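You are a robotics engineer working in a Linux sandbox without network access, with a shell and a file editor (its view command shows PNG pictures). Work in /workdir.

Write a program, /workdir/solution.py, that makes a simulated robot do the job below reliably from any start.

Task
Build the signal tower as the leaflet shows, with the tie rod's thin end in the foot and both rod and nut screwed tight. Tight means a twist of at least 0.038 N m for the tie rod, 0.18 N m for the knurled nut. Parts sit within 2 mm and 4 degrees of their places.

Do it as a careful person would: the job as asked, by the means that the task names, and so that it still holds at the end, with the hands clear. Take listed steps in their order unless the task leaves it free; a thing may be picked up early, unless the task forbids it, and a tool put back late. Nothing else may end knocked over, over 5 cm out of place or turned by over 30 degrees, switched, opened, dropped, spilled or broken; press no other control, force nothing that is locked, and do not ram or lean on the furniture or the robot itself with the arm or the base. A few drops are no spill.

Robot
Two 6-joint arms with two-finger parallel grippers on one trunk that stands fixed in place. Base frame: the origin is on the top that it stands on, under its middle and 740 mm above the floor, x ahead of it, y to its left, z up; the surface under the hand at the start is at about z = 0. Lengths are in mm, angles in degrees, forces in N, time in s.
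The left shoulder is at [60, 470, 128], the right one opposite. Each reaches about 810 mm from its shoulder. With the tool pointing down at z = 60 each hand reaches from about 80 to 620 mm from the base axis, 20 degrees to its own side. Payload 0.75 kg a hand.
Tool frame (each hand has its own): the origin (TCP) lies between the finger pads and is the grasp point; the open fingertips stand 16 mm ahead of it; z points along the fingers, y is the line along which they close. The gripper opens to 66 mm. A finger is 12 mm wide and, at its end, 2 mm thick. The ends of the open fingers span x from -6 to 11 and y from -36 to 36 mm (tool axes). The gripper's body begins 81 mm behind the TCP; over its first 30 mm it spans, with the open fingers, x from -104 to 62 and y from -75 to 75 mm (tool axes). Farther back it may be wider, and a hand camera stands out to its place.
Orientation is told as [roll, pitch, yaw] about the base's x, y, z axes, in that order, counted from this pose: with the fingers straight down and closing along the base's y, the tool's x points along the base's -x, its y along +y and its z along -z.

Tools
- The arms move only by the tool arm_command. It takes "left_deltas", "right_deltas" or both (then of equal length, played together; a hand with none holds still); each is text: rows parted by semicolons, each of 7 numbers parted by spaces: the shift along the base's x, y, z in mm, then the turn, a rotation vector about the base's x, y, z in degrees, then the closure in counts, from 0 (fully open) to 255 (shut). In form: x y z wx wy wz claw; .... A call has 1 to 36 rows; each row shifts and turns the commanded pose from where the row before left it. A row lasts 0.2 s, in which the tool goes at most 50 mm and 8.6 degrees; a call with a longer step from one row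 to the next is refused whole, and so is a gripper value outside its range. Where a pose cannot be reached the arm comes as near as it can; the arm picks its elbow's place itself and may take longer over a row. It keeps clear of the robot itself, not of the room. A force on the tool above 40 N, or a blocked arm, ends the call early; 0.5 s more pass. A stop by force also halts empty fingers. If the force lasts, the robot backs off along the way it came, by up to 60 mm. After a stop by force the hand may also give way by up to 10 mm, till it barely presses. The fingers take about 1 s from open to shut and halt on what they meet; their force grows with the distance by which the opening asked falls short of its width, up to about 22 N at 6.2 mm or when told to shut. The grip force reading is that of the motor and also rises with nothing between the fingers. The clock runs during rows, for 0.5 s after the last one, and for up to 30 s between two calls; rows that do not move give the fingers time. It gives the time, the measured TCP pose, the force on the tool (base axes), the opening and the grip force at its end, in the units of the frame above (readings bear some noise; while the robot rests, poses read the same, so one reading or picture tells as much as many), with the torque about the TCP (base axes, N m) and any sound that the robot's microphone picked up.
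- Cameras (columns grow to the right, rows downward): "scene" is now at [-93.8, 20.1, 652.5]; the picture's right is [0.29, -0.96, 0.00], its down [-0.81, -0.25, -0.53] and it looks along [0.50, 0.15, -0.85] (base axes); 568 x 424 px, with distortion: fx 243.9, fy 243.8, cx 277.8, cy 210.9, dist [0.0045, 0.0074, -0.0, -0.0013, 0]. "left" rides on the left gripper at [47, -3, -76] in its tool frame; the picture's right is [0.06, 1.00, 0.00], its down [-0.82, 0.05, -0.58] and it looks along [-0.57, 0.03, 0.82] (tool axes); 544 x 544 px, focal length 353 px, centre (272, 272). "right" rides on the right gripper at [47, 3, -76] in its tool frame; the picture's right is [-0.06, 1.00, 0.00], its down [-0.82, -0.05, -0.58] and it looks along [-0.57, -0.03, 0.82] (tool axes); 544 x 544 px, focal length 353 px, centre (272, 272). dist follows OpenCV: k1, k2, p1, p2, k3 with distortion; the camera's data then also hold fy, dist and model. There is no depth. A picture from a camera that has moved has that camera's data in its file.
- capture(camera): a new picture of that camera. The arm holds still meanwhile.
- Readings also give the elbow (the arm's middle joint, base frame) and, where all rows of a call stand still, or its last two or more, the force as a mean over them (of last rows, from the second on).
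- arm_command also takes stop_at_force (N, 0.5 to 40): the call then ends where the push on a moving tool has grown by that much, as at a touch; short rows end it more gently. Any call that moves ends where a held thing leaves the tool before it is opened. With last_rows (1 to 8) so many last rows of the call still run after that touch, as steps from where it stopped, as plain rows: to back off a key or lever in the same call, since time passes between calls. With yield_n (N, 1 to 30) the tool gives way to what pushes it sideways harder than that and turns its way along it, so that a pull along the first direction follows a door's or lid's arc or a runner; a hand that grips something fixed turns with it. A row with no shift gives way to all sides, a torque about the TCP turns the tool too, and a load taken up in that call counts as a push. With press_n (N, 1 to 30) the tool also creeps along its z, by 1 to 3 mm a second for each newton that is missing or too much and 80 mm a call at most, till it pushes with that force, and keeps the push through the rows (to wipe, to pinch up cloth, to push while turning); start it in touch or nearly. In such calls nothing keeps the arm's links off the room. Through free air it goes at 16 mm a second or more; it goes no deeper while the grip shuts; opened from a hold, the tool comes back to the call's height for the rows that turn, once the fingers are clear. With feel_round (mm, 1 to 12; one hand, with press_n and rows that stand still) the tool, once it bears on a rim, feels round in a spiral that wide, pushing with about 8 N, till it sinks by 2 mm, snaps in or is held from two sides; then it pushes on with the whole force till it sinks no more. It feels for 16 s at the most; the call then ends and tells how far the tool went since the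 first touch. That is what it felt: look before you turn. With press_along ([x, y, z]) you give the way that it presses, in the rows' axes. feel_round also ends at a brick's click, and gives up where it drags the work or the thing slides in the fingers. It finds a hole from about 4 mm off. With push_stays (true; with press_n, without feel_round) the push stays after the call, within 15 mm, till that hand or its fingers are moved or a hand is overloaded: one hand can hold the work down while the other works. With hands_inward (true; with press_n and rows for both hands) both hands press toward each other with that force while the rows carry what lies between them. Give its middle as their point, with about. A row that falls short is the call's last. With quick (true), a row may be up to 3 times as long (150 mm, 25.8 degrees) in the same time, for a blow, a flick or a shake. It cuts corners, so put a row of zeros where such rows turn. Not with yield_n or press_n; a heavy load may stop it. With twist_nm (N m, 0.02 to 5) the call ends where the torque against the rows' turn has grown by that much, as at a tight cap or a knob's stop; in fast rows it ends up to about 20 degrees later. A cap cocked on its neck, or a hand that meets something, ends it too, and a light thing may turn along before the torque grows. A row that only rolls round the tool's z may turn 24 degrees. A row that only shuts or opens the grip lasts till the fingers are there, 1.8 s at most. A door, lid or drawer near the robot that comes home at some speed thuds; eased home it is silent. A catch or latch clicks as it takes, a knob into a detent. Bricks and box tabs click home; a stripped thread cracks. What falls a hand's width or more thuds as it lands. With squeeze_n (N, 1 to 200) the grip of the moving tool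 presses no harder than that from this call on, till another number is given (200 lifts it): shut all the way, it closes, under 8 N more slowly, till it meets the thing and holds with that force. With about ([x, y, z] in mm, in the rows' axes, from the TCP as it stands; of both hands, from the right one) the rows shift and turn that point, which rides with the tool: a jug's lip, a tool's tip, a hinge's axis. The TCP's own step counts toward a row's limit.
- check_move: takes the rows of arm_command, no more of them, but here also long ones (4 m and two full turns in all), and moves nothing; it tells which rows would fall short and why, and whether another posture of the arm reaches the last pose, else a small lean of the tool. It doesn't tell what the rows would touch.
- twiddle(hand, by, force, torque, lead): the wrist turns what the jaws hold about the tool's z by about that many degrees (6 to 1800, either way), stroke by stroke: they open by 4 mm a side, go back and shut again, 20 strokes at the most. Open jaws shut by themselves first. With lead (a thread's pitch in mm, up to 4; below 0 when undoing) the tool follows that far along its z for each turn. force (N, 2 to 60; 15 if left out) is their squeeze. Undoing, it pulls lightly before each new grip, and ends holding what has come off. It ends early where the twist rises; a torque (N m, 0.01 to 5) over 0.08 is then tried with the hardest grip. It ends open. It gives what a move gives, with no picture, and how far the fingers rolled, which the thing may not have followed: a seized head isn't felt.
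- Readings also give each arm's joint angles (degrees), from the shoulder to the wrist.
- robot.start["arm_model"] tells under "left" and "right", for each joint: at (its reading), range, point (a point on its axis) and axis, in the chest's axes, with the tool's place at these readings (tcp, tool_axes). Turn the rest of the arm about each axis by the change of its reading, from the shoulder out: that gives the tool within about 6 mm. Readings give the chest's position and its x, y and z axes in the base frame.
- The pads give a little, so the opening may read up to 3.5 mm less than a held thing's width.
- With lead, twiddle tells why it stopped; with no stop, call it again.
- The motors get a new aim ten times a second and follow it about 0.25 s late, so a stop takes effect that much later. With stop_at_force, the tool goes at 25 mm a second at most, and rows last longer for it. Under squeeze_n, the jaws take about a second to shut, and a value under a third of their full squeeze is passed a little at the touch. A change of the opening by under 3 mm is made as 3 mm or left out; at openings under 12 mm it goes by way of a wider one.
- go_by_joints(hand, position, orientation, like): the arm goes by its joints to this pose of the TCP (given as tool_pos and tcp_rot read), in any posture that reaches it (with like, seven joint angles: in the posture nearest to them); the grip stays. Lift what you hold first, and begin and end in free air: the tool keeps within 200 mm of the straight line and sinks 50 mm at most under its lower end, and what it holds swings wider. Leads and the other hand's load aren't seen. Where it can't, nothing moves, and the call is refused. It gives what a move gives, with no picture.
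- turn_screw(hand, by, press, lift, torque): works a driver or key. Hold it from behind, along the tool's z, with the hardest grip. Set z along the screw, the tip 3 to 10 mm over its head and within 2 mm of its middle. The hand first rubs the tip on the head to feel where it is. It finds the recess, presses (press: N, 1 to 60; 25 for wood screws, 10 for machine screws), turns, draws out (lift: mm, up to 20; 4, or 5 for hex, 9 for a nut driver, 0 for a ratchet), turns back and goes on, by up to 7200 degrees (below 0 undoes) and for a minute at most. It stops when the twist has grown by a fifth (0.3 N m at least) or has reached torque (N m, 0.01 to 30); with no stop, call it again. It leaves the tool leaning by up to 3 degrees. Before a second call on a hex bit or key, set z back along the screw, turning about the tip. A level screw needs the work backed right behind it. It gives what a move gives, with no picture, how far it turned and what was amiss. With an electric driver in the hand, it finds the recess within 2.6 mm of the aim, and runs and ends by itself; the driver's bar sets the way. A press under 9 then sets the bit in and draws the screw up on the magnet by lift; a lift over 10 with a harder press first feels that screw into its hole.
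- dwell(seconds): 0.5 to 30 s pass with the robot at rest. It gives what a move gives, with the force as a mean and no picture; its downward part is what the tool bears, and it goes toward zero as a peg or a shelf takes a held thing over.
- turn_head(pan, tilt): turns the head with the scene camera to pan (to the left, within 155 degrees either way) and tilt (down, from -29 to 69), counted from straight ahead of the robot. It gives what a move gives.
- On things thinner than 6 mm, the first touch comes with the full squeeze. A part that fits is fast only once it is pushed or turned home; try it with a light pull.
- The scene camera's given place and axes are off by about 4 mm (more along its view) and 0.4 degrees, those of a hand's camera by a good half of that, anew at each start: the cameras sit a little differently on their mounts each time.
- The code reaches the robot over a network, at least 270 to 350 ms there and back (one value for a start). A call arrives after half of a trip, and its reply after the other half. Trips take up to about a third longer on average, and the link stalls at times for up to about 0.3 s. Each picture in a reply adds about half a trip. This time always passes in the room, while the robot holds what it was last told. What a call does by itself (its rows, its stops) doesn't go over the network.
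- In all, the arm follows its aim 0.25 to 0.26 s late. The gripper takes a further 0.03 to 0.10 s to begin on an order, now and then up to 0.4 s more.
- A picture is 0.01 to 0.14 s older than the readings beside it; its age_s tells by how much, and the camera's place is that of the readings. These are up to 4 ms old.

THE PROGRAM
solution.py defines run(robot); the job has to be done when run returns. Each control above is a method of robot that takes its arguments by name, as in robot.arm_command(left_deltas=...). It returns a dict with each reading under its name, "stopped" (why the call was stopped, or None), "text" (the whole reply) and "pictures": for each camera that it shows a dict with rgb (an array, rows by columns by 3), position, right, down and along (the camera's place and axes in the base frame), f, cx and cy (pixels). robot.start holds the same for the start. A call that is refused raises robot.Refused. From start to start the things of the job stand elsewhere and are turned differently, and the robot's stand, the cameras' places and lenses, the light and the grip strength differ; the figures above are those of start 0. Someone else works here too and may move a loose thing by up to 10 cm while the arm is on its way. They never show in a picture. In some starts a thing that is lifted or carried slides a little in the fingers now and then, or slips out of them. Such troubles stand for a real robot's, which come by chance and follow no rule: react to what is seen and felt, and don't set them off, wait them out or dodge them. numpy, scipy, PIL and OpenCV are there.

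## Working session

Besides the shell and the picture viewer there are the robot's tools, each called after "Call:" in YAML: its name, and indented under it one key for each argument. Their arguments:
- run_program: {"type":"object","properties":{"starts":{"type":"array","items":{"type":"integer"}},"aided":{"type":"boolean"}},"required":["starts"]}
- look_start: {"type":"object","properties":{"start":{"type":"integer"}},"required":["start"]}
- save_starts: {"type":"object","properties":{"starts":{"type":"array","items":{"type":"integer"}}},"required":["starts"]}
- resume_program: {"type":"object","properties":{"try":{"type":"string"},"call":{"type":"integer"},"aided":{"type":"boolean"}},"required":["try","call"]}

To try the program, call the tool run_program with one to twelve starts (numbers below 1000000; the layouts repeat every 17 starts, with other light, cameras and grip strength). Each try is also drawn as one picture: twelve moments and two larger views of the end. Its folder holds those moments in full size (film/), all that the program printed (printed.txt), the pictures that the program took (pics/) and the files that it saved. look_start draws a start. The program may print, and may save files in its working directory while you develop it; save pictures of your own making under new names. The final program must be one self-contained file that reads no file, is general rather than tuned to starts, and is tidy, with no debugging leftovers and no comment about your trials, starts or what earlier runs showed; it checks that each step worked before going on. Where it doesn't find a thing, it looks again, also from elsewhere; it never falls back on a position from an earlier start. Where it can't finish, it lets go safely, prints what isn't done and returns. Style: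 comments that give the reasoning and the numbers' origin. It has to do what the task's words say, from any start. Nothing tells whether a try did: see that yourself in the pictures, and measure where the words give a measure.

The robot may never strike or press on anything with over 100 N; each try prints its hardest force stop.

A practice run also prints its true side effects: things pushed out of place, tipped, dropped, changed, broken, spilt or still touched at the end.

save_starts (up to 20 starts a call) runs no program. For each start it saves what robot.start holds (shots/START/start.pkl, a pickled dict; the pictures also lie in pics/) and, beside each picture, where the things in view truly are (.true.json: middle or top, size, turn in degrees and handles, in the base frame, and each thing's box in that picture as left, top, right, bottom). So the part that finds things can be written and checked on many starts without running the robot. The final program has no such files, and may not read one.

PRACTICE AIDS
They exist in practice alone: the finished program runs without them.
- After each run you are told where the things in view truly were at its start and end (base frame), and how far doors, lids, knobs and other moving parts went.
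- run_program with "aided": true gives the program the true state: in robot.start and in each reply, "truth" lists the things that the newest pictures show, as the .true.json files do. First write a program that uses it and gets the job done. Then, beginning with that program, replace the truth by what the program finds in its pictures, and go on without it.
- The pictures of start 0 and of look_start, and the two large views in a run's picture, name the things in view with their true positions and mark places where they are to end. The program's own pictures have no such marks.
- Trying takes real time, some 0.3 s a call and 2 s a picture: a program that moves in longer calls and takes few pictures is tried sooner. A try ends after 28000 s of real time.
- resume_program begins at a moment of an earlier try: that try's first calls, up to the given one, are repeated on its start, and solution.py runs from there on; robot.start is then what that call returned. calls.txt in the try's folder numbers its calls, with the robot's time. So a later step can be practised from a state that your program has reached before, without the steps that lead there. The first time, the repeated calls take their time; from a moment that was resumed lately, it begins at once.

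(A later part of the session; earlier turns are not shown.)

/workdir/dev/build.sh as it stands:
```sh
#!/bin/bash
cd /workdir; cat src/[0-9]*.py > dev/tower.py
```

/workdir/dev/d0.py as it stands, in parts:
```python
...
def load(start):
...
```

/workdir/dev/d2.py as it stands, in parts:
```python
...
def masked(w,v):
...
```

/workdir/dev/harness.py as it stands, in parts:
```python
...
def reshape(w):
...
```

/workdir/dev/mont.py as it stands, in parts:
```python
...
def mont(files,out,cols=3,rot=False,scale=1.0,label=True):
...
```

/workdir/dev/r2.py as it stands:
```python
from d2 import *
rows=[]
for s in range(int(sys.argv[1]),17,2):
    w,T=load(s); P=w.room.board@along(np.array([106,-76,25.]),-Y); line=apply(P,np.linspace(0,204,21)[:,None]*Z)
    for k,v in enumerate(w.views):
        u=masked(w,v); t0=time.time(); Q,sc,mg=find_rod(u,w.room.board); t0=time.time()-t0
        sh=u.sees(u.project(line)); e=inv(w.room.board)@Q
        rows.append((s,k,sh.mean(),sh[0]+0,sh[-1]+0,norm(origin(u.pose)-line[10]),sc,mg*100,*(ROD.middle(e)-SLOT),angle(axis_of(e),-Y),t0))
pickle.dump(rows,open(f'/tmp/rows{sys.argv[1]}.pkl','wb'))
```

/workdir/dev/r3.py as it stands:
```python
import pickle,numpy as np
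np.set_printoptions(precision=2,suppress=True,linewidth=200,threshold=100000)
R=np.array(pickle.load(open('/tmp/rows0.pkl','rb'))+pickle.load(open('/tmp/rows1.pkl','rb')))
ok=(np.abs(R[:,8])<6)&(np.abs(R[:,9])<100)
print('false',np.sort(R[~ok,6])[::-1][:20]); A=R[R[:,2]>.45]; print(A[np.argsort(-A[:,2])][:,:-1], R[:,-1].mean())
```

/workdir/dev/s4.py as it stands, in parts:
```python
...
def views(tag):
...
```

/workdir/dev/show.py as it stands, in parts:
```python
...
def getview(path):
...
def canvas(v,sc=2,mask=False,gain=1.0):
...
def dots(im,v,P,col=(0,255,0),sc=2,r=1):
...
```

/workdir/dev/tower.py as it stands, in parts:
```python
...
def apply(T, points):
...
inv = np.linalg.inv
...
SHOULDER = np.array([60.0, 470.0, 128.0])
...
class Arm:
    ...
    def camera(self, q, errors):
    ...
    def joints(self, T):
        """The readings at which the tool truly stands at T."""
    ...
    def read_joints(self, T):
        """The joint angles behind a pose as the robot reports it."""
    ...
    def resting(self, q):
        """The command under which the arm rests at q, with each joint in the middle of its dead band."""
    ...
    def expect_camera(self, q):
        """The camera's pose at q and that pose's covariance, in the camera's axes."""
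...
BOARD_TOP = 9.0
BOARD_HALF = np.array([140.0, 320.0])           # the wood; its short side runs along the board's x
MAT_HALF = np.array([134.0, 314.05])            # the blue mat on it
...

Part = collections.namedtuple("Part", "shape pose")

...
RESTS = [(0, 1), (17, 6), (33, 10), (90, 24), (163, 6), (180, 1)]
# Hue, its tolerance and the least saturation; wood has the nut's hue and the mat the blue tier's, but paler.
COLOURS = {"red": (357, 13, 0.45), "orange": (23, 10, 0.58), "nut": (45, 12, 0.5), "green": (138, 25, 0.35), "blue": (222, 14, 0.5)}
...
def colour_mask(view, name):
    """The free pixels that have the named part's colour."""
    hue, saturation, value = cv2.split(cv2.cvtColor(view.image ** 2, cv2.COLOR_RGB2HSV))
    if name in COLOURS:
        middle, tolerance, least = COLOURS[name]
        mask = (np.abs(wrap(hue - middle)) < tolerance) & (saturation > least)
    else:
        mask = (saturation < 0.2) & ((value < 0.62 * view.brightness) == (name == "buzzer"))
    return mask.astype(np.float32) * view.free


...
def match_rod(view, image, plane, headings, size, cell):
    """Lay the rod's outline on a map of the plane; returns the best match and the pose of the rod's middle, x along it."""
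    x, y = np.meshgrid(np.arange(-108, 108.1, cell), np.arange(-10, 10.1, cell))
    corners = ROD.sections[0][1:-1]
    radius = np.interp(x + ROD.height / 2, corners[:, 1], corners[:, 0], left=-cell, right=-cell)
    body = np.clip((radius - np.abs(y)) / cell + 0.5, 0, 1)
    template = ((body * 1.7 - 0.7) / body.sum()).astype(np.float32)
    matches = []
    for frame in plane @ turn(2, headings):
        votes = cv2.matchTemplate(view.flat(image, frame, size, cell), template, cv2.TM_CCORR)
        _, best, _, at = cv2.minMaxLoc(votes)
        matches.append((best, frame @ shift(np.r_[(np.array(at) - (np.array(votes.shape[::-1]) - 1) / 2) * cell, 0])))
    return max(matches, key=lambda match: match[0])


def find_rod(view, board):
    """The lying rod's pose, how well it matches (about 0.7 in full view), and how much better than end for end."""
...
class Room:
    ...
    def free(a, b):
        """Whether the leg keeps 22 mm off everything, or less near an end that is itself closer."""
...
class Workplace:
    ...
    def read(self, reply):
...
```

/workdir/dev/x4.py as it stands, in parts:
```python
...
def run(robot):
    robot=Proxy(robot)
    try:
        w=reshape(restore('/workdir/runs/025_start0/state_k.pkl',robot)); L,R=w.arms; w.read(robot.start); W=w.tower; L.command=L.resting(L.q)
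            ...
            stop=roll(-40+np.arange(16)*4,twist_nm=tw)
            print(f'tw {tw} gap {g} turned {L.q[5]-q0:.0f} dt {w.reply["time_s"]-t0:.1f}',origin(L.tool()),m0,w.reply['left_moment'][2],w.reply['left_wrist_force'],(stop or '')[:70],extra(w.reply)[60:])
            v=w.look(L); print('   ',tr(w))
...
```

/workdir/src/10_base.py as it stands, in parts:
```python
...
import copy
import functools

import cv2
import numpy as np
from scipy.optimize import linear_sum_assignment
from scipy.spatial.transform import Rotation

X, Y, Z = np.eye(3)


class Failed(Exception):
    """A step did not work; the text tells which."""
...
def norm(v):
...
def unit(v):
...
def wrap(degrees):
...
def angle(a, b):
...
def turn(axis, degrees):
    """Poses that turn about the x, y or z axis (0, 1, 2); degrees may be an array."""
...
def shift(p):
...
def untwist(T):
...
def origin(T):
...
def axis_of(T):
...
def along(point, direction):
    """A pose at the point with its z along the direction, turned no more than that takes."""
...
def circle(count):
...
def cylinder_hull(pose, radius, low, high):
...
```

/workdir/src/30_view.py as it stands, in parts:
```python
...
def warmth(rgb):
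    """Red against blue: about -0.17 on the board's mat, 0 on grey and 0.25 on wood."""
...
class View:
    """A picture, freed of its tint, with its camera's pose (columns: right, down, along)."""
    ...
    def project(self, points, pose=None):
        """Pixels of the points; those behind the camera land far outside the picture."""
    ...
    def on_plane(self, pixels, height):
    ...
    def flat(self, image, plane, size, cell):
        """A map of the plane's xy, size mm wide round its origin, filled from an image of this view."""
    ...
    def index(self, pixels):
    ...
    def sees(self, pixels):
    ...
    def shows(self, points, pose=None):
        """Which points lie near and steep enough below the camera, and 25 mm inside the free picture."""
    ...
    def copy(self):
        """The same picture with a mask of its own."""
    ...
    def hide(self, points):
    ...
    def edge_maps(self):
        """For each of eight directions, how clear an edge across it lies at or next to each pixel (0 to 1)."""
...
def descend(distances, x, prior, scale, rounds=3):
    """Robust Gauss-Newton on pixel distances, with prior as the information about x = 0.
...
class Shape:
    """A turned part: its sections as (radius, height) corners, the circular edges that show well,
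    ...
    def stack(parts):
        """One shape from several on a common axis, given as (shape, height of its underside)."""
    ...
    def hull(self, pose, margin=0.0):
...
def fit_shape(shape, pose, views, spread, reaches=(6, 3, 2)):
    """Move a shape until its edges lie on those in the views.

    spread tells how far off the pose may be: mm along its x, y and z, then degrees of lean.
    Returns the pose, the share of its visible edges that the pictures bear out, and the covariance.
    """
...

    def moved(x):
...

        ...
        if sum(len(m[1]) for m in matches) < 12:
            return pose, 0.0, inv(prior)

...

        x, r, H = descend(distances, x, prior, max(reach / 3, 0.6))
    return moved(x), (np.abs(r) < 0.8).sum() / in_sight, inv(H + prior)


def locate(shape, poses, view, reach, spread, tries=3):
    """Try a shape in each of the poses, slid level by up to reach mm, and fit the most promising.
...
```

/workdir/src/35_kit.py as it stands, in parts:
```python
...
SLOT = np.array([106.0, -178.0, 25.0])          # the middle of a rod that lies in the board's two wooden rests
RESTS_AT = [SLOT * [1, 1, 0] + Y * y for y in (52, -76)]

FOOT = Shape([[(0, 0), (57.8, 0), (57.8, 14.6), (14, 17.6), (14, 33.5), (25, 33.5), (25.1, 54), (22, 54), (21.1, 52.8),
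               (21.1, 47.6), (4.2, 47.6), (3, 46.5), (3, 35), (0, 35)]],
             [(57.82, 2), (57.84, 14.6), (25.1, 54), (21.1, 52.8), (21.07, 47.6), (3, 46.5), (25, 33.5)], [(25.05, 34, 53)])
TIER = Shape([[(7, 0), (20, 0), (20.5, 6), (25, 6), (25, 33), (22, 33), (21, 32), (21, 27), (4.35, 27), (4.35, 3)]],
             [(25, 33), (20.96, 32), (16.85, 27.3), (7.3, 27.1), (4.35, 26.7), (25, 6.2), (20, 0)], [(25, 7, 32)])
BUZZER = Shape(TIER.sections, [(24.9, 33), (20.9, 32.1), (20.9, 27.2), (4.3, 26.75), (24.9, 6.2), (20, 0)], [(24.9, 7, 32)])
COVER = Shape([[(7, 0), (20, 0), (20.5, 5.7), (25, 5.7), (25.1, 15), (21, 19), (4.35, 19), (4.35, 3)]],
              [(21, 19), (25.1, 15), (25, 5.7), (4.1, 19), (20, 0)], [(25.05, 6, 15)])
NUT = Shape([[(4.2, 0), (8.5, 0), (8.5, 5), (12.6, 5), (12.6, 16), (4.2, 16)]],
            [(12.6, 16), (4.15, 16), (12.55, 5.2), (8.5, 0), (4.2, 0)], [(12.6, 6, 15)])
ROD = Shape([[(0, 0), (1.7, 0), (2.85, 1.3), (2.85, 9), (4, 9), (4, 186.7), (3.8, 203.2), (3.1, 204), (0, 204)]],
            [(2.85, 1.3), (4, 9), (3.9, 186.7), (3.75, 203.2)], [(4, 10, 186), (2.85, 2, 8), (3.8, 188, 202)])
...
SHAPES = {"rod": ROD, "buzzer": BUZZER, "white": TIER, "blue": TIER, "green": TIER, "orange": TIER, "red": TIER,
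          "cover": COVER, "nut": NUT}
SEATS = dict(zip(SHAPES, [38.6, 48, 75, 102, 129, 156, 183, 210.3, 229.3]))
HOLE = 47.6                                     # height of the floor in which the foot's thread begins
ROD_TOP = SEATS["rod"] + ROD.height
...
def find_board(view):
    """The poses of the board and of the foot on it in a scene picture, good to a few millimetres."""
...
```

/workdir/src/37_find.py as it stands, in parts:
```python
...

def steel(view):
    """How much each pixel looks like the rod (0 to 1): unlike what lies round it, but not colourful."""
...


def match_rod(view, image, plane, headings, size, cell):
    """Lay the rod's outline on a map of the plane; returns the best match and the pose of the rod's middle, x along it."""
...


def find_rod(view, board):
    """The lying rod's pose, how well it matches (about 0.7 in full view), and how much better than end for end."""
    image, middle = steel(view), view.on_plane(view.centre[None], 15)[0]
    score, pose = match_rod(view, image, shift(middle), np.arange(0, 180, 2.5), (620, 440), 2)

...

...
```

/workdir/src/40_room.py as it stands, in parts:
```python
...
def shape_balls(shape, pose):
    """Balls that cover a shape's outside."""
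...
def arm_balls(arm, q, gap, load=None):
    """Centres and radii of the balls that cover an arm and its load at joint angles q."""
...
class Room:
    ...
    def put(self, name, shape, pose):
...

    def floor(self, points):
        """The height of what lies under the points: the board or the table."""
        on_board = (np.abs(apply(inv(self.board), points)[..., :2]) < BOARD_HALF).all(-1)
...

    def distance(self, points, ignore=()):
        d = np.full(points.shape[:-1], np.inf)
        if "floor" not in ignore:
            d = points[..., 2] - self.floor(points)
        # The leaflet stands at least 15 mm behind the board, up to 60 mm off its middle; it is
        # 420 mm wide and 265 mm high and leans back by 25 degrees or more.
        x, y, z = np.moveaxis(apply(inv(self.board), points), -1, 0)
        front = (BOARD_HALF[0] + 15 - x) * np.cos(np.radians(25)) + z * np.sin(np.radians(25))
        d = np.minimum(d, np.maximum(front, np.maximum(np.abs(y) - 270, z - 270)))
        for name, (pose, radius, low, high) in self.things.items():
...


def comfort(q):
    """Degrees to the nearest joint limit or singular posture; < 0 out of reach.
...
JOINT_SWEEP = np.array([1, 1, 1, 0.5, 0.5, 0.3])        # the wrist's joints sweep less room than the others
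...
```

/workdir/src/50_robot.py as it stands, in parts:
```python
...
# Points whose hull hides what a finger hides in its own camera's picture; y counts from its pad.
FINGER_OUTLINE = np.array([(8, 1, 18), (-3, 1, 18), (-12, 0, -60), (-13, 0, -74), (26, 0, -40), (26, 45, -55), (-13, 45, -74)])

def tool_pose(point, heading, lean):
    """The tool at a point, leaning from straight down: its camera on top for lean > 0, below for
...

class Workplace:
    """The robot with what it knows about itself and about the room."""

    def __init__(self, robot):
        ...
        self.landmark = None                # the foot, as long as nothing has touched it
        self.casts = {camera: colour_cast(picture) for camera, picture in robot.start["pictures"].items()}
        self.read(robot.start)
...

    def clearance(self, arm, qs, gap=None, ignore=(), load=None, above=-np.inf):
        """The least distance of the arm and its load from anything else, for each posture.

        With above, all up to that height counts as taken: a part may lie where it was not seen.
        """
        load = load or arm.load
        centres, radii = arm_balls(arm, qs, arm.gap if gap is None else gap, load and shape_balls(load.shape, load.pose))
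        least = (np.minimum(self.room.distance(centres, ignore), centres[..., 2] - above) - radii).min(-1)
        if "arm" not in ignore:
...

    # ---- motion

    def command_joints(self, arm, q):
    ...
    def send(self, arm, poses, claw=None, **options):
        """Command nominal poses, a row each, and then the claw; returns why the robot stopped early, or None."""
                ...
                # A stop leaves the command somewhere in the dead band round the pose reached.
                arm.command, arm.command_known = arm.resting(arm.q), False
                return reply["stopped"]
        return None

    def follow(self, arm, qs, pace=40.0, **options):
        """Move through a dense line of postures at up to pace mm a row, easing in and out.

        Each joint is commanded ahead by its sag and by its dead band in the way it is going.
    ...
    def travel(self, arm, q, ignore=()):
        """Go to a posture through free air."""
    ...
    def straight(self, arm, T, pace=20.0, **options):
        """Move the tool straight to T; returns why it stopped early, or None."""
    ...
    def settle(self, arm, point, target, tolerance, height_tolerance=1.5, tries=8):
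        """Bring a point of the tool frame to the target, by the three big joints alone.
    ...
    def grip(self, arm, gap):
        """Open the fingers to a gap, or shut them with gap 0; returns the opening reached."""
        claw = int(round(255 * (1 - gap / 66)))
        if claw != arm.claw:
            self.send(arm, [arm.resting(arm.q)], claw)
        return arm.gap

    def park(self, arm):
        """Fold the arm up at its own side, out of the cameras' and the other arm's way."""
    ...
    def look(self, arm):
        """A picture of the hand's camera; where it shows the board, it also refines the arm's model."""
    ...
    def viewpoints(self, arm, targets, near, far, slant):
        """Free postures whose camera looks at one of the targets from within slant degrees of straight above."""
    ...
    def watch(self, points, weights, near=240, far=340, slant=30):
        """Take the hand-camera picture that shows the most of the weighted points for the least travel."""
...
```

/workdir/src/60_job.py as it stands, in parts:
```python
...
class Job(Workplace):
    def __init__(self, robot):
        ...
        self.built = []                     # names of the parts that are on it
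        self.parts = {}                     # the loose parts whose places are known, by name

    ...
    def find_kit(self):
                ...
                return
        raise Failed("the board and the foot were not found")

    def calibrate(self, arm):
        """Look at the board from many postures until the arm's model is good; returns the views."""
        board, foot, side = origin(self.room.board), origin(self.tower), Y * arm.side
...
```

```bash
cd /workdir; python - <<'E'
p='/workdir/src/37_find.py'; s=open(p).read()
a=s.index('def steel'); b=s.index('def match_rod')
s=s[:a]+'''def steel(view, board):
    """How much each pixel looks like the rod (0 to 1): grey on the mat, or darker or lighter than the table round it."""
    rgb = cv2.GaussianBlur(view.rgb, (0, 0), 0.7)
    pixels = np.indices(view.free.shape)[::-1].reshape(2, -1).T
    place = apply(inv(board), view.on_plane(pixels, BOARD_TOP)).reshape(rgb.shape)
    outside = (np.abs(place[..., :2]) - MAT_HALF).max(-1)
    tones, light = warmth(rgb), np.clip(rgb[..., 1], 0, 255).astype(np.uint8)
    mat = (outside < -2) & (view.free > 0)
    on_mat = (tones - np.median(tones[mat])) / 0.1 - 0.2 if mat.any() else 0
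    on_table = np.abs(np.log((light + 10.0) / (cv2.medianBlur(light, 51) + 10.0))) / 0.3 - 0.2
    unlike = on_mat * mat + on_table * (outside > 20) * (place[..., 0] < BOARD_HALF[0] + 10)
    return (np.clip(unlike, 0, 1) * (tones < 0.08) * view.free).astype(np.float32)


'''+s[b:]
s=s.replace('steel(view), view','steel(view, board), view')
open(p,'w').write(s)
E
sh dev/build.sh; cd dev; export OMP_NUM_THREADS=1 OPENBLAS_NUM_THREADS=1; time (python r2.py 0 & python r2.py 1; wait); sed -i 's/R\[:,2\]>.45/R[:,2]>.6/' r3.py; echo 'print(R[~ok][np.argsort(-R[~ok,6])[:8]])' >> r3.py; python r3.py
```

```text
false [0.76 0.7  0.65 0.63 0.6  0.6  0.53 0.51 0.51 0.48 0.46 0.44 0.43 0.41 0.39 0.36 0.36 0.34 0.34 0.33]
[[  0.    10.     1.     1.     1.   259.88   0.83   0.74   0.42  -0.71   0.     0.05]
 [  0.    17.     1.     1.     1.   287.25   0.83   0.6    0.25  -0.88   0.     0.05]
 [  2.     6.     1.     1.     1.   436.11   0.64   0.35   1.34  -0.25   0.     0.  ]
 [  2.    10.     1.     1.     1.   255.51   0.83   0.5    0.49  -0.16   0.     0.25]
 [  2.    15.     1.     1.     1.   347.32   0.81   0.52   0.12   0.52   0.     0.  ]
 [  8.    10.     1.     1.     1.   263.61   0.84   0.69   0.09  -0.79   0.     0.15]
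 [  6.    16.     1.     1.     1.   473.5    0.67   1.56   0.21 -20.49   0.   179.95]
 [  6.    10.     1.     1.     1.   282.85   0.82   0.41   0.37  -0.33   0.     0.2 ]
 [ 10.    14.     1.     1.     1.   427.15   0.74   0.15  -0.78  -0.39   0.   180.  ]
 [ 10.    10.     1.     1.     1.   250.65   0.83   0.65   0.63  -0.72   0.     0.25]
 [  8.    17.     1.     1.     1.   291.78   0.81   0.4    0.05  -0.21   0.     0.15]
 [ 14.    10.     1.     1.     1.   268.47   0.77   0.54   0.5   -0.76   0.     0.05]
 [ 14.     6.     1.     1.     1.   412.1    0.62   0.21   1.45  -3.32  -0.     0.05]
 [ 12.    16.     1.     1.     1.   315.4    0.78   0.6    0.24   0.61   0.     0.05]
 [ 12.    10.     1.     1.     1.   274.42   0.74   0.81   0.76  -0.85   0.     0.05]
 [ 10.    17.     1.     1.     1.   316.8    0.79   0.52   0.12  -0.85   0.     0.25]
 [ 16.    16.     1.     1.     1.   336.69   0.77   0.6    0.32  -0.32   0.     0.  ]
 [  1.    10.     1.     1.     1.   267.91   0.82   0.68   0.32  -0.29   0.     0.  ]
 [ 16.    10.     1.     1.     1.   265.65   0.81   0.61   0.77  -0.26   0.     0.  ]
 [ 14.    17.     1.     1.     1.   474.3    0.52   1.72   2.74  43.91 -12.     0.2 ]
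 [ 14.    13.     1.     1.     1.   436.79   0.55   0.42   1.97   0.54   0.     0.3 ]
 [ 14.    12.     1.     1.     1.   388.82   0.72   0.19  -0.8    4.69   0.     0.3 ]
 [ 11.    10.     1.     1.     1.   248.6    0.81   0.74   0.43  -0.75   0.     0.  ]
 [ 13.    10.     1.     1.     1.   243.33   0.81   0.58   0.28  -0.07   0.     0.05]
 [  9.    10.     1.     1.     1.   250.51   0.85   0.62   0.48  -0.19   0.     0.1 ]
 [  7.    18.     1.     1.     1.   329.02   0.79   0.85   0.14  -0.74   0.     0.  ]
 [  9.     6.     1.     1.     1.   406.71   0.69   0.24  -2.26   0.7    0.     0.1 ]
 [  9.     5.     1.     1.     1.   350.34   0.67   0.29   0.97  -0.93   0.     0.1 ]
 [  7.    10.     1.     1.     1.   258.71   0.81   0.64   0.83  -0.24   0.     0.  ]
 [  5.    10.     1.     1.     1.   306.56   0.83   0.63   0.36  -0.36   0.     0.  ]
 [  3.    17.     1.     1.     1.   340.89   0.8    0.41  -0.34  -0.3    0.     0.05]
 [  3.    10.     1.     1.     1.   262.72   0.83   0.62   0.75  -1.02   0.     0.05]
 [ 11.     6.     1.     1.     1.   418.51   0.75   0.44  -0.05  -1.37   0.     0.25]
 [ 15.    16.     1.     1.     1.   306.77   0.82   0.51   0.65  -0.39   0.     0.  ]
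 [ 10.     6.     0.95   0.     1.   426.57   0.58   0.02   1.18  -4.61   0.   180.  ]
 [  4.    15.     0.95   0.     1.   406.48   0.78   0.57  -0.28   1.6    0.     0.1 ]
 [ 11.    17.     0.95   0.     1.   321.84   0.78   0.49   0.41  -0.32   0.     0.  ]
 [  5.     6.     0.9    1.     0.   374.75   0.61   0.08  -2.27   2.66   0.   180.  ]
 [  7.    13.     0.9    1.     0.   400.08   0.74   0.16  -0.36   1.95   0.   179.75]
 [  1.    16.     0.9    1.     0.   281.66   0.8    0.06   0.43   1.34   0.   180.  ]
 [ 15.    10.     0.9    1.     0.   244.88   0.82   0.2    0.33   2.88   0.     0.25]
 [  3.     7.     0.9    1.     1.   282.38   0.74   0.56   0.63  -0.03   0.     0.2 ]
 [ 14.    16.     0.86   0.     1.   369.06   0.66   0.01  -0.33 -14.9    0.     0.05]
 [  9.     3.     0.86   1.     0.   484.53   0.3    1.8    2.88 100.16 -12.     0.1 ]
 [  5.    13.     0.81   1.     0.   400.67   0.65   0.05  -0.89  26.45   0.   179.75]
 [ 14.    11.     0.81   1.     0.   394.39   0.63   0.27  -0.54  21.9    0.   179.7 ]
 [  2.     7.     0.76   0.     1.   270.87   0.66   0.5    0.17  -0.11  -0.     0.  ]
 [ 16.     6.     0.76   1.     0.   401.94   0.47   0.21   0.85  29.59   0.   179.75]
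 [  4.    10.     0.76   1.     1.   272.86   0.61   0.01   5.66  40.61 -12.   179.9 ]
 [  7.     5.     0.76   1.     0.   348.35   0.29   0.1   -4.5   37.22   0.   180.  ]
 [ 15.    11.     0.71   1.     0.   366.99   0.53   0.01  16.33  29.86 -12.   180.  ]
 [  6.    13.     0.67   0.     0.   359.39   0.61   0.    -0.23  31.19   0.     0.05]
 [  7.    17.     0.67   0.     0.   404.97   0.61   0.    -0.12 -18.03   0.     0.25]
 [  5.    18.     0.67   1.     0.   392.01   0.51   0.     0.21  42.13   0.     0.  ]
 [ 16.     7.     0.62   1.     1.   316.86   0.46   0.65   0.56   0.19   0.     0.  ]
 [  9.     7.     0.62   0.     1.   291.76   0.54   0.48   0.37  -0.17   0.     0.1 ]] 0.5270874210820792
[[  16.      2.      0.      0.      0.    479.76    0.76    0.24 -108.51  372.62  -12.     81.5     0.39]
 [  14.      4.      0.05    1.      0.    386.06    0.7     0.59  -94.16  386.59  -12.    143.95    0.44]
 [   2.      9.      0.      0.      0.    318.09    0.65    0.24  -66.68   77.95  -12.    130.25    0.53]
 [   5.      4.      0.      0.      0.    312.65    0.63    0.76 -215.03  380.91  -12.    177.      0.67]
 [   4.      1.      0.      0.      0.    610.3     0.6     0.16  -51.55  421.11  -12.    136.35    0.45]
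 [  10.      2.      0.      0.      0.    448.29    0.6     0.   -190.68   82.29  -12.     39.75    0.72]
 [  15.     11.      0.71    1.      0.    366.99    0.53    0.01   16.33   29.86  -12.    180.      0.48]
 [   8.      4.      0.14    1.      0.    386.41    0.51    0.33  -82.5   384.14  -12.    141.85    0.51]]
real	1m31.849s
user	2m31.533s
sys	0m2.447s
```

```bash
cd /workdir/dev; cat > r4.py <<'E'
from d2 import *
ims=[]
for s,k in ((16,2),(14,4),(2,9),(10,2),(4,10),(15,11)):
    w,T=load(s); u=masked(w,w.views[k]); Q,sc,mg=find_rod(u,w.room.board)
    ims+=[dots(canvas(u,1,True),u,apply(Q,np.linspace(0,204,21)[:,None]*Z),sc=1),cv2.cvtColor((steel(u,w.room.board)*255).astype('u1'),cv2.COLOR_GRAY2BGR)]
mont(ims,'/tmp/m.png',4,scale=.8)
E
python r4.py
```

```text
(no output)
```

View /tmp/m.png

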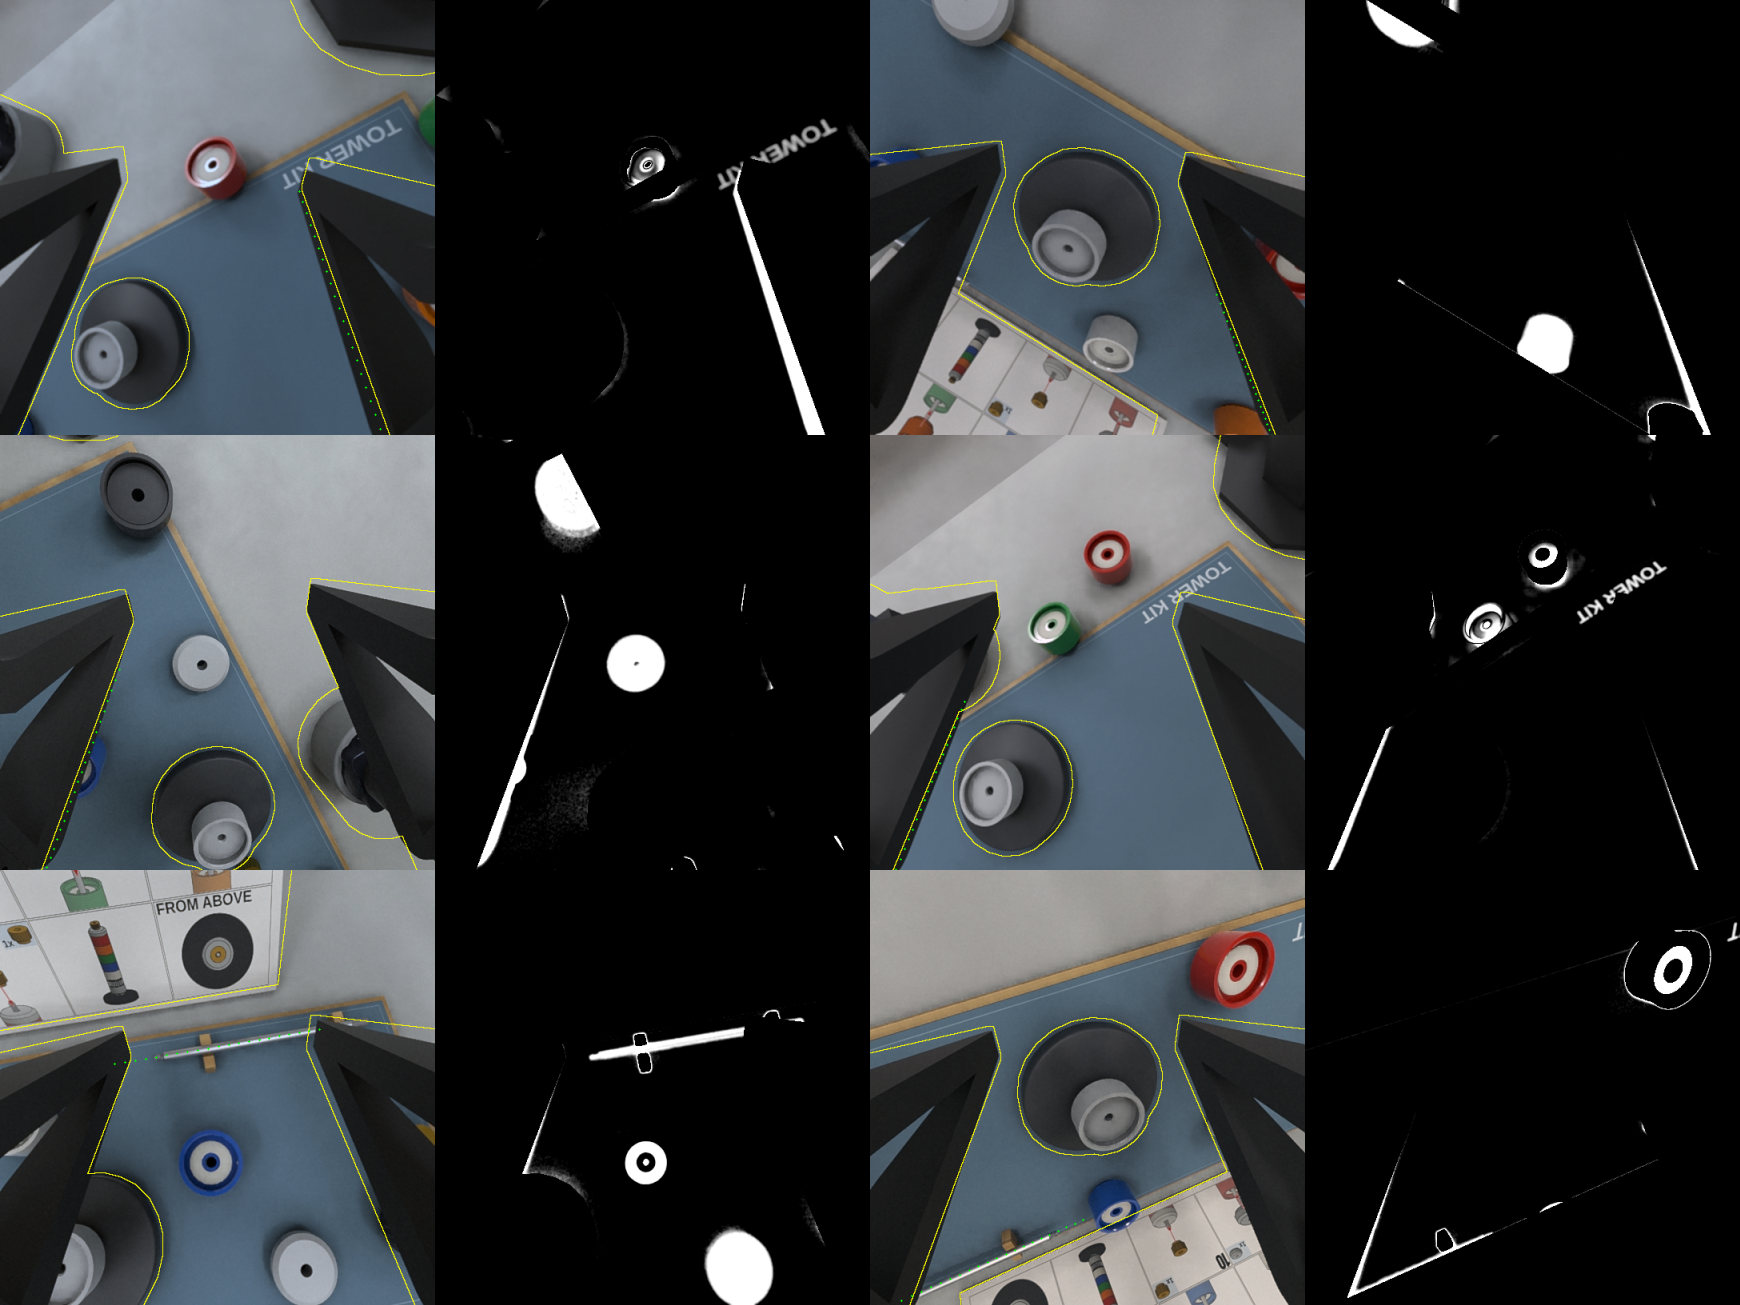

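```bash
cd /workdir/dev; ls ../runs/012_start0/*.pkl ../runs/013_start0/*.pkl ../runs/022_start0/view_{red,nut,cov}*; cat > r5.py <<'E'
from show import *
ims=[canvas(getview(f)[0],1,True) for f in ('../runs/012_start0/view_rod_pre.pkl','../runs/012_start0/view_rod_up.pkl','../runs/012_start0/view_rod_side.pkl','../runs/022_start0/view_red_over.pkl','../runs/022_start0/view_nut_over.pkl','../runs/022_start0/view_red_after.pkl')]
mont(ims,'/tmp/m.png',3)
E
python r5.py
```

```text
../runs/012_start0/log.pkl
../runs/012_start0/state_c.pkl
../runs/012_start0/view_rod_held.pkl
../runs/012_start0/view_rod_pre.pkl
../runs/012_start0/view_rod_side.pkl
../runs/012_start0/view_rod_up.pkl
../runs/013_start0/log.pkl
../runs/013_start0/state_d.pkl
../runs/013_start0/state_e.pkl
../runs/013_start0/view_a.pkl
../runs/013_start0/view_b.pkl
../runs/013_start0/view_c.pkl
../runs/013_start0/view_d.pkl
../runs/013_start0/view_own.pkl
../runs/022_start0/view_cover_after.pkl
../runs/022_start0/view_cover_over.pkl
../runs/022_start0/view_cover_seat.pkl
../runs/022_start0/view_nut_after.pkl
../runs/022_start0/view_nut_over.pkl
../runs/022_start0/view_nut_seat.pkl
../runs/022_start0/view_red_after.pkl
../runs/022_start0/view_red_held.pkl
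../runs/022_start0/view_red_over.pkl
../runs/022_start0/view_red_pre.pkl
../runs/022_start0/view_red_seat.pkl
```

View /tmp/m.png

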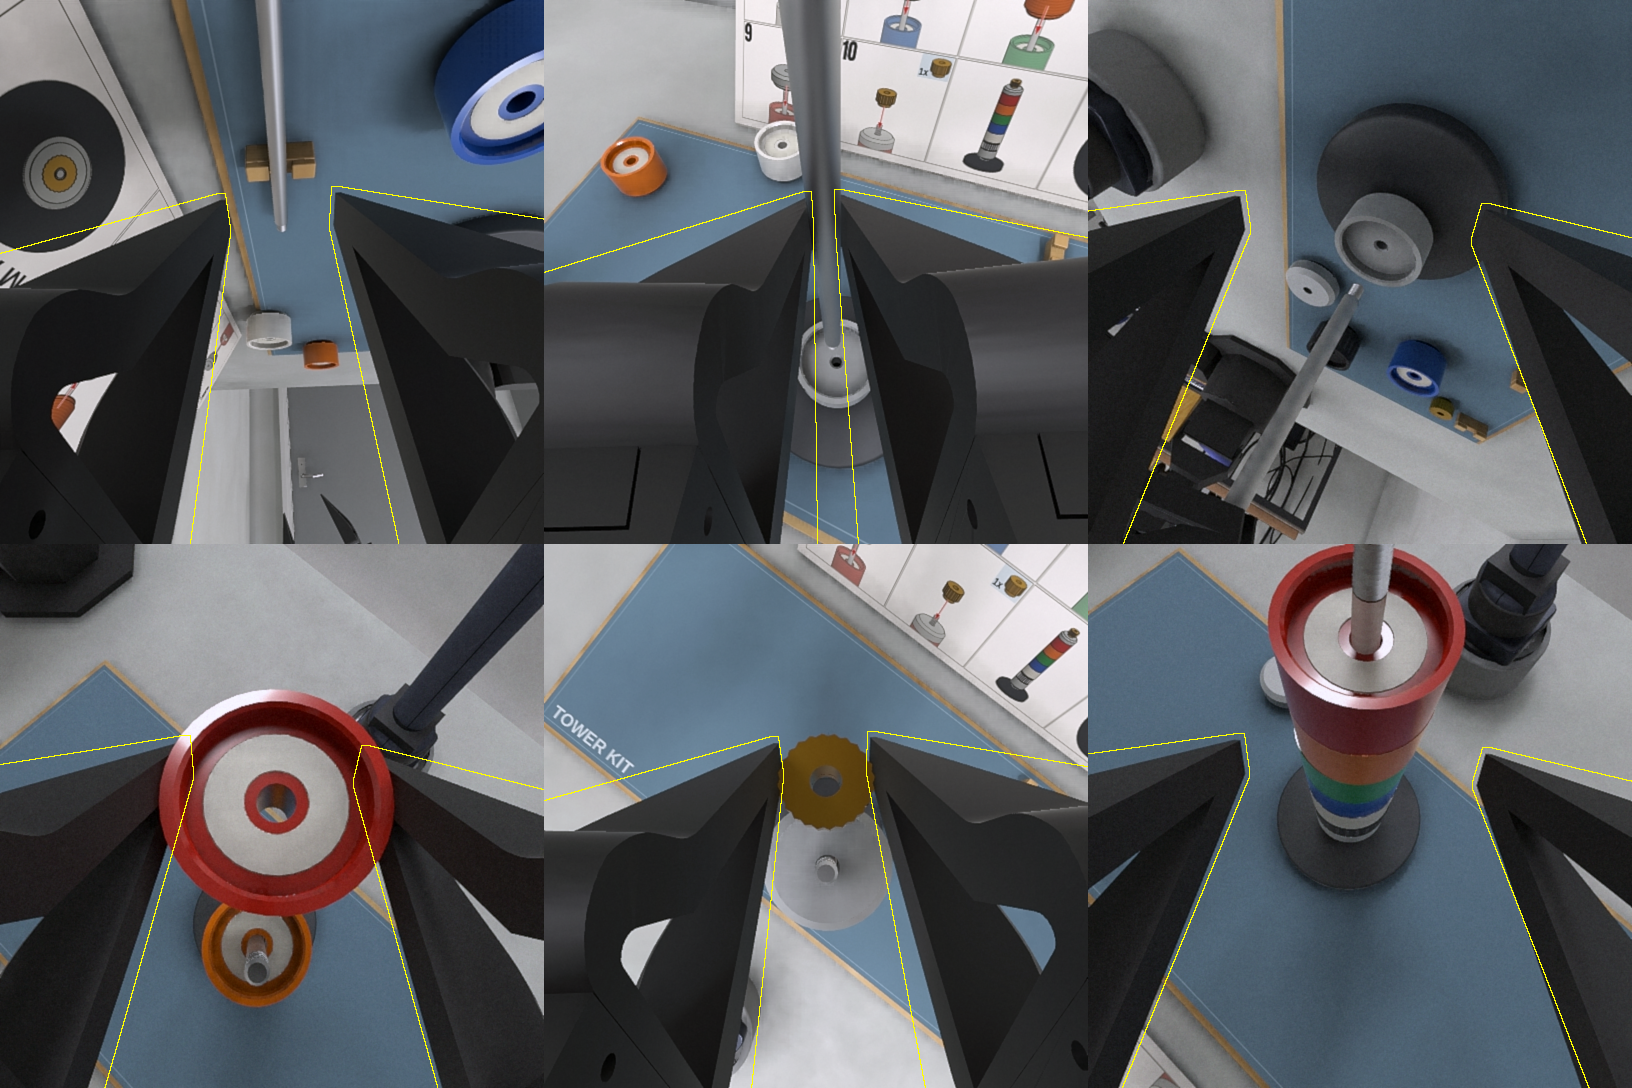

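```bash
cd /workdir; cat > src/37_find.py <<'E'


# ---------------------------------------------------------------------------------- finding the parts

Part = collections.namedtuple("Part", "shape pose")

# How a part can rest, as (lean, number of headings): level, on the board's edge, on its side, upside down.
RESTS = [(0, 1), (17, 6), (33, 10), (90, 24), (163, 6), (180, 1)]
# Hue, its tolerance and the least saturation; wood has the nut's hue and the mat the blue tier's, but paler.
COLOURS = {"red": (357, 13, 0.45), "orange": (23, 10, 0.58), "green": (138, 25, 0.35), "blue": (222, 14, 0.5), "nut": (45, 12, 0.5)}
# The coloured parts come first: their white insides would pass for a white part.
SEARCH_ORDER = [*COLOURS, "buzzer", "white", "cover", "rod"]
LOOKALIKES = {"white": COVER, "cover": TIER}
# The work top within the arms' reach as a map of 2 mm cells, at about the parts' mid height.
GRID = np.stack(np.meshgrid(np.arange(-60, 560, 2.0), np.arange(-520, 520, 2.0), [22.0]), -1)[:, :, 0]


def off_board(board, points):
    """How far the points lie outside the board's edge; < 0 on the board."""
    return (np.abs(apply(inv(board), points)[..., :2]) - BOARD_HALF).max(-1)


def floor(board, points):
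    """The height of what lies under the points: the board or the table."""
    return np.where(off_board(board, points) < 0, BOARD_TOP, 0.0)


def colour_mask(view, name):
    """The free pixels that have the named part's colour."""
    hue, saturation, value = cv2.split(cv2.cvtColor(view.image ** 2, cv2.COLOR_RGB2HSV))
    if name in COLOURS:
        middle, tolerance, least = COLOURS[name]
        mask = (np.abs(wrap(hue - middle)) < tolerance) & (saturation > least)
    else:
        mask = (saturation < 0.2) & ((value < 0.62 * view.brightness) == (name == "buzzer"))
    return mask.astype(np.float32) * view.free


def has_colour(view, name, pose):
    """Whether the named part's colour shows at this pose; a coloured tier may be mostly white from above."""
    inside = view.inside(SHAPES[name].hull(pose, -2))
    return (colour_mask(view, name) * inside).sum() > (0.22 if name in COLOURS else 0.65) * inside.sum() + 20


def likely_spots(view, names):
    """A few (name, likelihood, point) where these parts may lie: the colour is right, and edges run all ways."""
    pixels = view.project(GRID).astype(np.float32)
    free = view.sees(pixels)
    if not free.any():
        return
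    x, y, width, height = cv2.boundingRect(free.astype(np.uint8))
    grid, pixels, free = (m[y:y + height, x:x + width] for m in (GRID, pixels, free))
    image, shown = cv2.remap(view.image, pixels, None, cv2.INTER_LINEAR), view.shows(grid)
    gx, gy = (cv2.Sobel(image, -1, *order, scale=1 / 8) for order in ((1, 0), (0, 1)))
    tensor = np.stack([(a * b).sum(2) for a, b in ((gx, gx), (gx, gy), (gy, gy))], -1)
    strength = tensor[..., 0] + tensor[..., 2]
    tensor *= (free * strength / (strength ** 2 + 0.02 ** 4))[..., None]    # all edges over the grain count alike
    for name in names:
        sigma = SHAPES[name].radius / 3.5
        xx, xy, yy = cv2.split(cv2.GaussianBlur(tensor, (0, 0), sigma))
        colour = cv2.GaussianBlur(cv2.remap(colour_mask(view, name), pixels, None, cv2.INTER_LINEAR), (0, 0), sigma)
        likelihood = (xx + yy - np.hypot(xx - yy, 2 * xy)) * np.minimum(colour, 0.7) * shown
        for _ in range(3):
            row, column = np.unravel_index(likelihood.argmax(), likelihood.shape)
            if likelihood[row, column] > 0.1:
                yield name, likelihood[row, column], grid[row, column]
            cv2.circle(likelihood, (int(column), int(row)), int(3 * sigma), 0, -1)


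def merit(view, shape, pose, score):
    """How well a fit agrees with a picture: its score, and how much of the edges at its place are its own."""
    own = np.zeros_like(view.free)
    own[view.index(view.project(shape.edges(pose, view, 2)[0]))] = 1
    own = cv2.dilate(own, cv2.getStructuringElement(cv2.MORPH_ELLIPSE, (7, 7)))
    edges = view.edge_maps.max(0) * view.inside(shape.hull(pose, 1))
    return score + 0.8 * (edges * own).sum() / (edges.sum() + 1)


def best_rest(shape, view, point, board, earlier):
    """Try each way of resting near the point; returns the merit, score and pose of the best.

    earlier, a view or None, is asked as well: from two sides a lean or a flip shows best.
    """
    fits, ground = [], floor(board, point[None])[0]
    for lean, count in RESTS:
        c, s = np.abs([np.cos(np.radians(lean)), np.sin(np.radians(lean))])
        middle = view.on_plane(view.project(point[None]), ground * (1 - s * c) + shape.radius * s * 0.9 + shape.height / 2 * c)[0]
        poses = shift(middle) @ turn(2, np.arange(count) * 360 / count) @ turn(1, lean) @ shift(-Z * shape.height / 2)
        pose, score = locate(shape, poses, view, 1.1 * shape.radius, [3, 3, 3, 6], 2)
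        merits = [merit(view, shape, pose, score)]
        if earlier:
            merits.append(merit(earlier, shape, *fit_shape(shape, pose, [earlier], [1.5, 1.5, 1.5, 1.5], (4, 2, 2))))
        # A part leans only where its middle overhangs the board's edge, and is seldom not upright.
        lean = angle(axis_of(pose), Z)
        odd = 0.22 * (6 < lean % 90 < 84 and off_board(board, shape.middle(pose)[None])[0] < -6) + 0.04 * (lean > 60)
        fits.append((np.mean(merits) - odd, score, pose))
    return max(fits, key=lambda fit: fit[0])


def recognise(name, view, point, board, earlier=None):
    """The pose and score of the named part if it lies near the point; the score is 0 for its lookalike."""
    own, score, pose = best_rest(SHAPES[name], view, point, board, earlier)
    if score > 0.4 and name in LOOKALIKES and best_rest(LOOKALIKES[name], view, point, board, earlier)[0] > own:
        score = 0.0
    return pose, score


def steel(view, board):
    """How much each pixel looks like the rod (0 to 1): grey on the mat, or darker or lighter than the table round it.

    Edges do not serve here: the shiny rod's highlights are sharper than its outline.
    """
    rgb = cv2.GaussianBlur(view.rgb, (0, 0), 0.7)
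    pixels = np.indices(view.free.shape)[::-1].reshape(2, -1).T
    outside = off_board(board, view.on_plane(pixels, BOARD_TOP)).reshape(view.free.shape)
    tones, light = warmth(rgb), np.clip(rgb[..., 1], 0, 255).astype(np.uint8)
    mat = (outside < -8) & (view.free > 0)
    on_mat = (tones - np.median(tones[mat])) / 0.1 - 0.2 if mat.any() else 0
    on_table = np.abs(np.log((light + 10.0) / (cv2.medianBlur(light, 51) + 10.0))) / 0.3 - 0.2
    unlike = np.clip(on_mat * mat + on_table * (outside > 14), 0, 1) * (tones < 0.08)
    # What is hidden counts as half steel, so that a sliver of a finger next to its mask makes no rod.
    return np.where(view.free, unlike, 0.5).astype(np.float32)


def match_rod(view, image, plane, headings, size, cell):
    """Lay the rod's outline on a map of the plane; returns the best match and the pose of the rod's middle, x along it."""
    x, y = np.meshgrid(np.arange(-108, 108.1, cell), np.arange(-10, 10.1, cell))
    corners = ROD.sections[0][1:-1]
    radius = np.interp(x + ROD.height / 2, corners[:, 1], corners[:, 0], left=-cell, right=-cell)
    body = np.clip((radius - np.abs(y)) / cell + 0.5, 0, 1)
    template = ((body * 1.7 - 0.7) / body.sum()).astype(np.float32)
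    matches = []
    for frame in plane @ turn(2, headings):
        votes = cv2.matchTemplate(view.flat(image, frame, size, cell), template, cv2.TM_CCORR)
        _, best, _, at = cv2.minMaxLoc(votes)
        matches.append((best, frame @ shift(np.r_[(np.array(at) - (np.array(votes.shape[::-1]) - 1) / 2) * cell, 0])))
    return max(matches, key=lambda match: match[0])


def find_rod(view, board):
    """The lying rod's pose, how well it matches (0.8 in full view), and whether its thin end was told for sure."""
    image, middle = steel(view, board), view.on_plane(view.centre[None], 15)[0]
    _, pose = match_rod(view, image, shift(middle), np.arange(0, 180, 2.5), (620, 440), 2)

    def at_height(height):
        return shift(view.on_plane(view.project(origin(pose)[None]), height)[0] - origin(pose)) @ pose

    slot = inv(board @ shift(SLOT)) @ at_height(SLOT[2])
    on_rests = abs(slot[0, 3]) < 6 and abs(slot[1, 3]) < 100 and abs(slot[0, 0]) < 0.06
    pose = at_height(SLOT[2] if on_rests else floor(board, origin(pose)[None])[0] + ROD.radius)
    (worse, _), (score, pose) = sorted((match_rod(view, image, pose, way + np.arange(-2, 2.1, 0.25), (240, 30), 0.5)
                                        for way in (0, 180)), key=lambda match: match[0])
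    pose = pose @ turn(1, 90) @ shift(-Z * ROD.height / 2)
    # The thin end lacks about a hundredth of the outline's area, so half of that is a clear lead.
    ends = apply(pose, np.array([[0, 0, -6], [0, 0, ROD.height + 6]]))
    sure = score - worse > 0.003 and view.sees(view.project(ends)).all() and norm(ends - origin(view.pose)).max() < 380
    return pose, score, sure
E
python - <<'E'
p='/workdir/src/30_view.py'; s=open(p).read()
s=s.replace('''    Returns the pose, the share of its visible edges that the pictures bear out, and the covariance.''','''    Returns the pose and its score: the share of its visible edges that the pictures bear out.''')
s=s.replace('return pose, 0.0, inv(prior)','return pose, 0.0').replace('''        x, r, H = descend(distances, x, prior, max(reach / 3, 0.6))
    return moved(x), (np.abs(r) < 0.8).sum() / in_sight, inv(H + prior)''','''        x, r, _ = descend(distances, x, prior, max(reach / 3, 0.6))
    return moved(x), (np.abs(r) < 0.8).sum() / in_sight''')
open(p,'w').write(s)

p='/workdir/src/40_room.py'; s=open(p).read()
a=s.index('    def floor(self'); b=s.index('    def distance(self')
s=s[:a]+s[b:]
s=s.replace('points[..., 2] - self.floor(points)','points[..., 2] - floor(self.board, points)')
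s=s.replace('''        # The leaflet stands at least 15 mm behind the board, up to 60 mm off its middle; it is
        # 420 mm wide and 265 mm high and leans back by 25 degrees or more.
''','''        # The leaflet stands at least 15 mm behind the board; it is 420 mm wide and 265 mm high and
        # leans back by 25 degrees or more. It may stand off the middle, so room beside it counts less.
''').replace('np.maximum(np.abs(y) - 270, z - 270)','np.maximum((np.abs(y) - 215) * 0.5, z - 270)')
open(p,'w').write(s)

p='/workdir/src/50_robot.py'; s=open(p).read()
s=s.replace('''def clearance(self, arm, qs, gap=None, ignore=(), load=None, above=-np.inf):
        """The least distance of the arm and its load from anything else, for each posture.

        With above, all up to that height counts as taken: a part may lie where it was not seen.
        """
        load = load or arm.load
        centres, radii = arm_balls(arm, qs, arm.gap if gap is None else gap, load and shape_balls(load.shape, load.pose))
''','''def clearance(self, arm, qs, gap=None, ignore=(), above=-np.inf):
        """The least distance of the arm from anything else, for each posture: with its load, or empty at a gap.

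        With above, all up to that height counts as taken: a part may lie where it was not seen.
        """
        load = shape_balls(*arm.load) if arm.load and gap is None else None
        centres, radii = arm_balls(arm, qs, gap or arm.gap, load)
''')
s=s.replace('''    # ---- motion
''','''    def rate(self, arm, paths, gap, ignore=()):
        """The worth of each path of tool poses (paths, steps, 4, 4) for an open hand; -inf where it cannot be gone."""
        qs = arm.joints(paths)
        ease, worth = comfort(qs).min(1), np.full(len(paths), -np.inf)
        fit = (ease > 3) & (np.abs(np.diff(qs, axis=1)).max((1, 2)) < 60)
        if fit.any():
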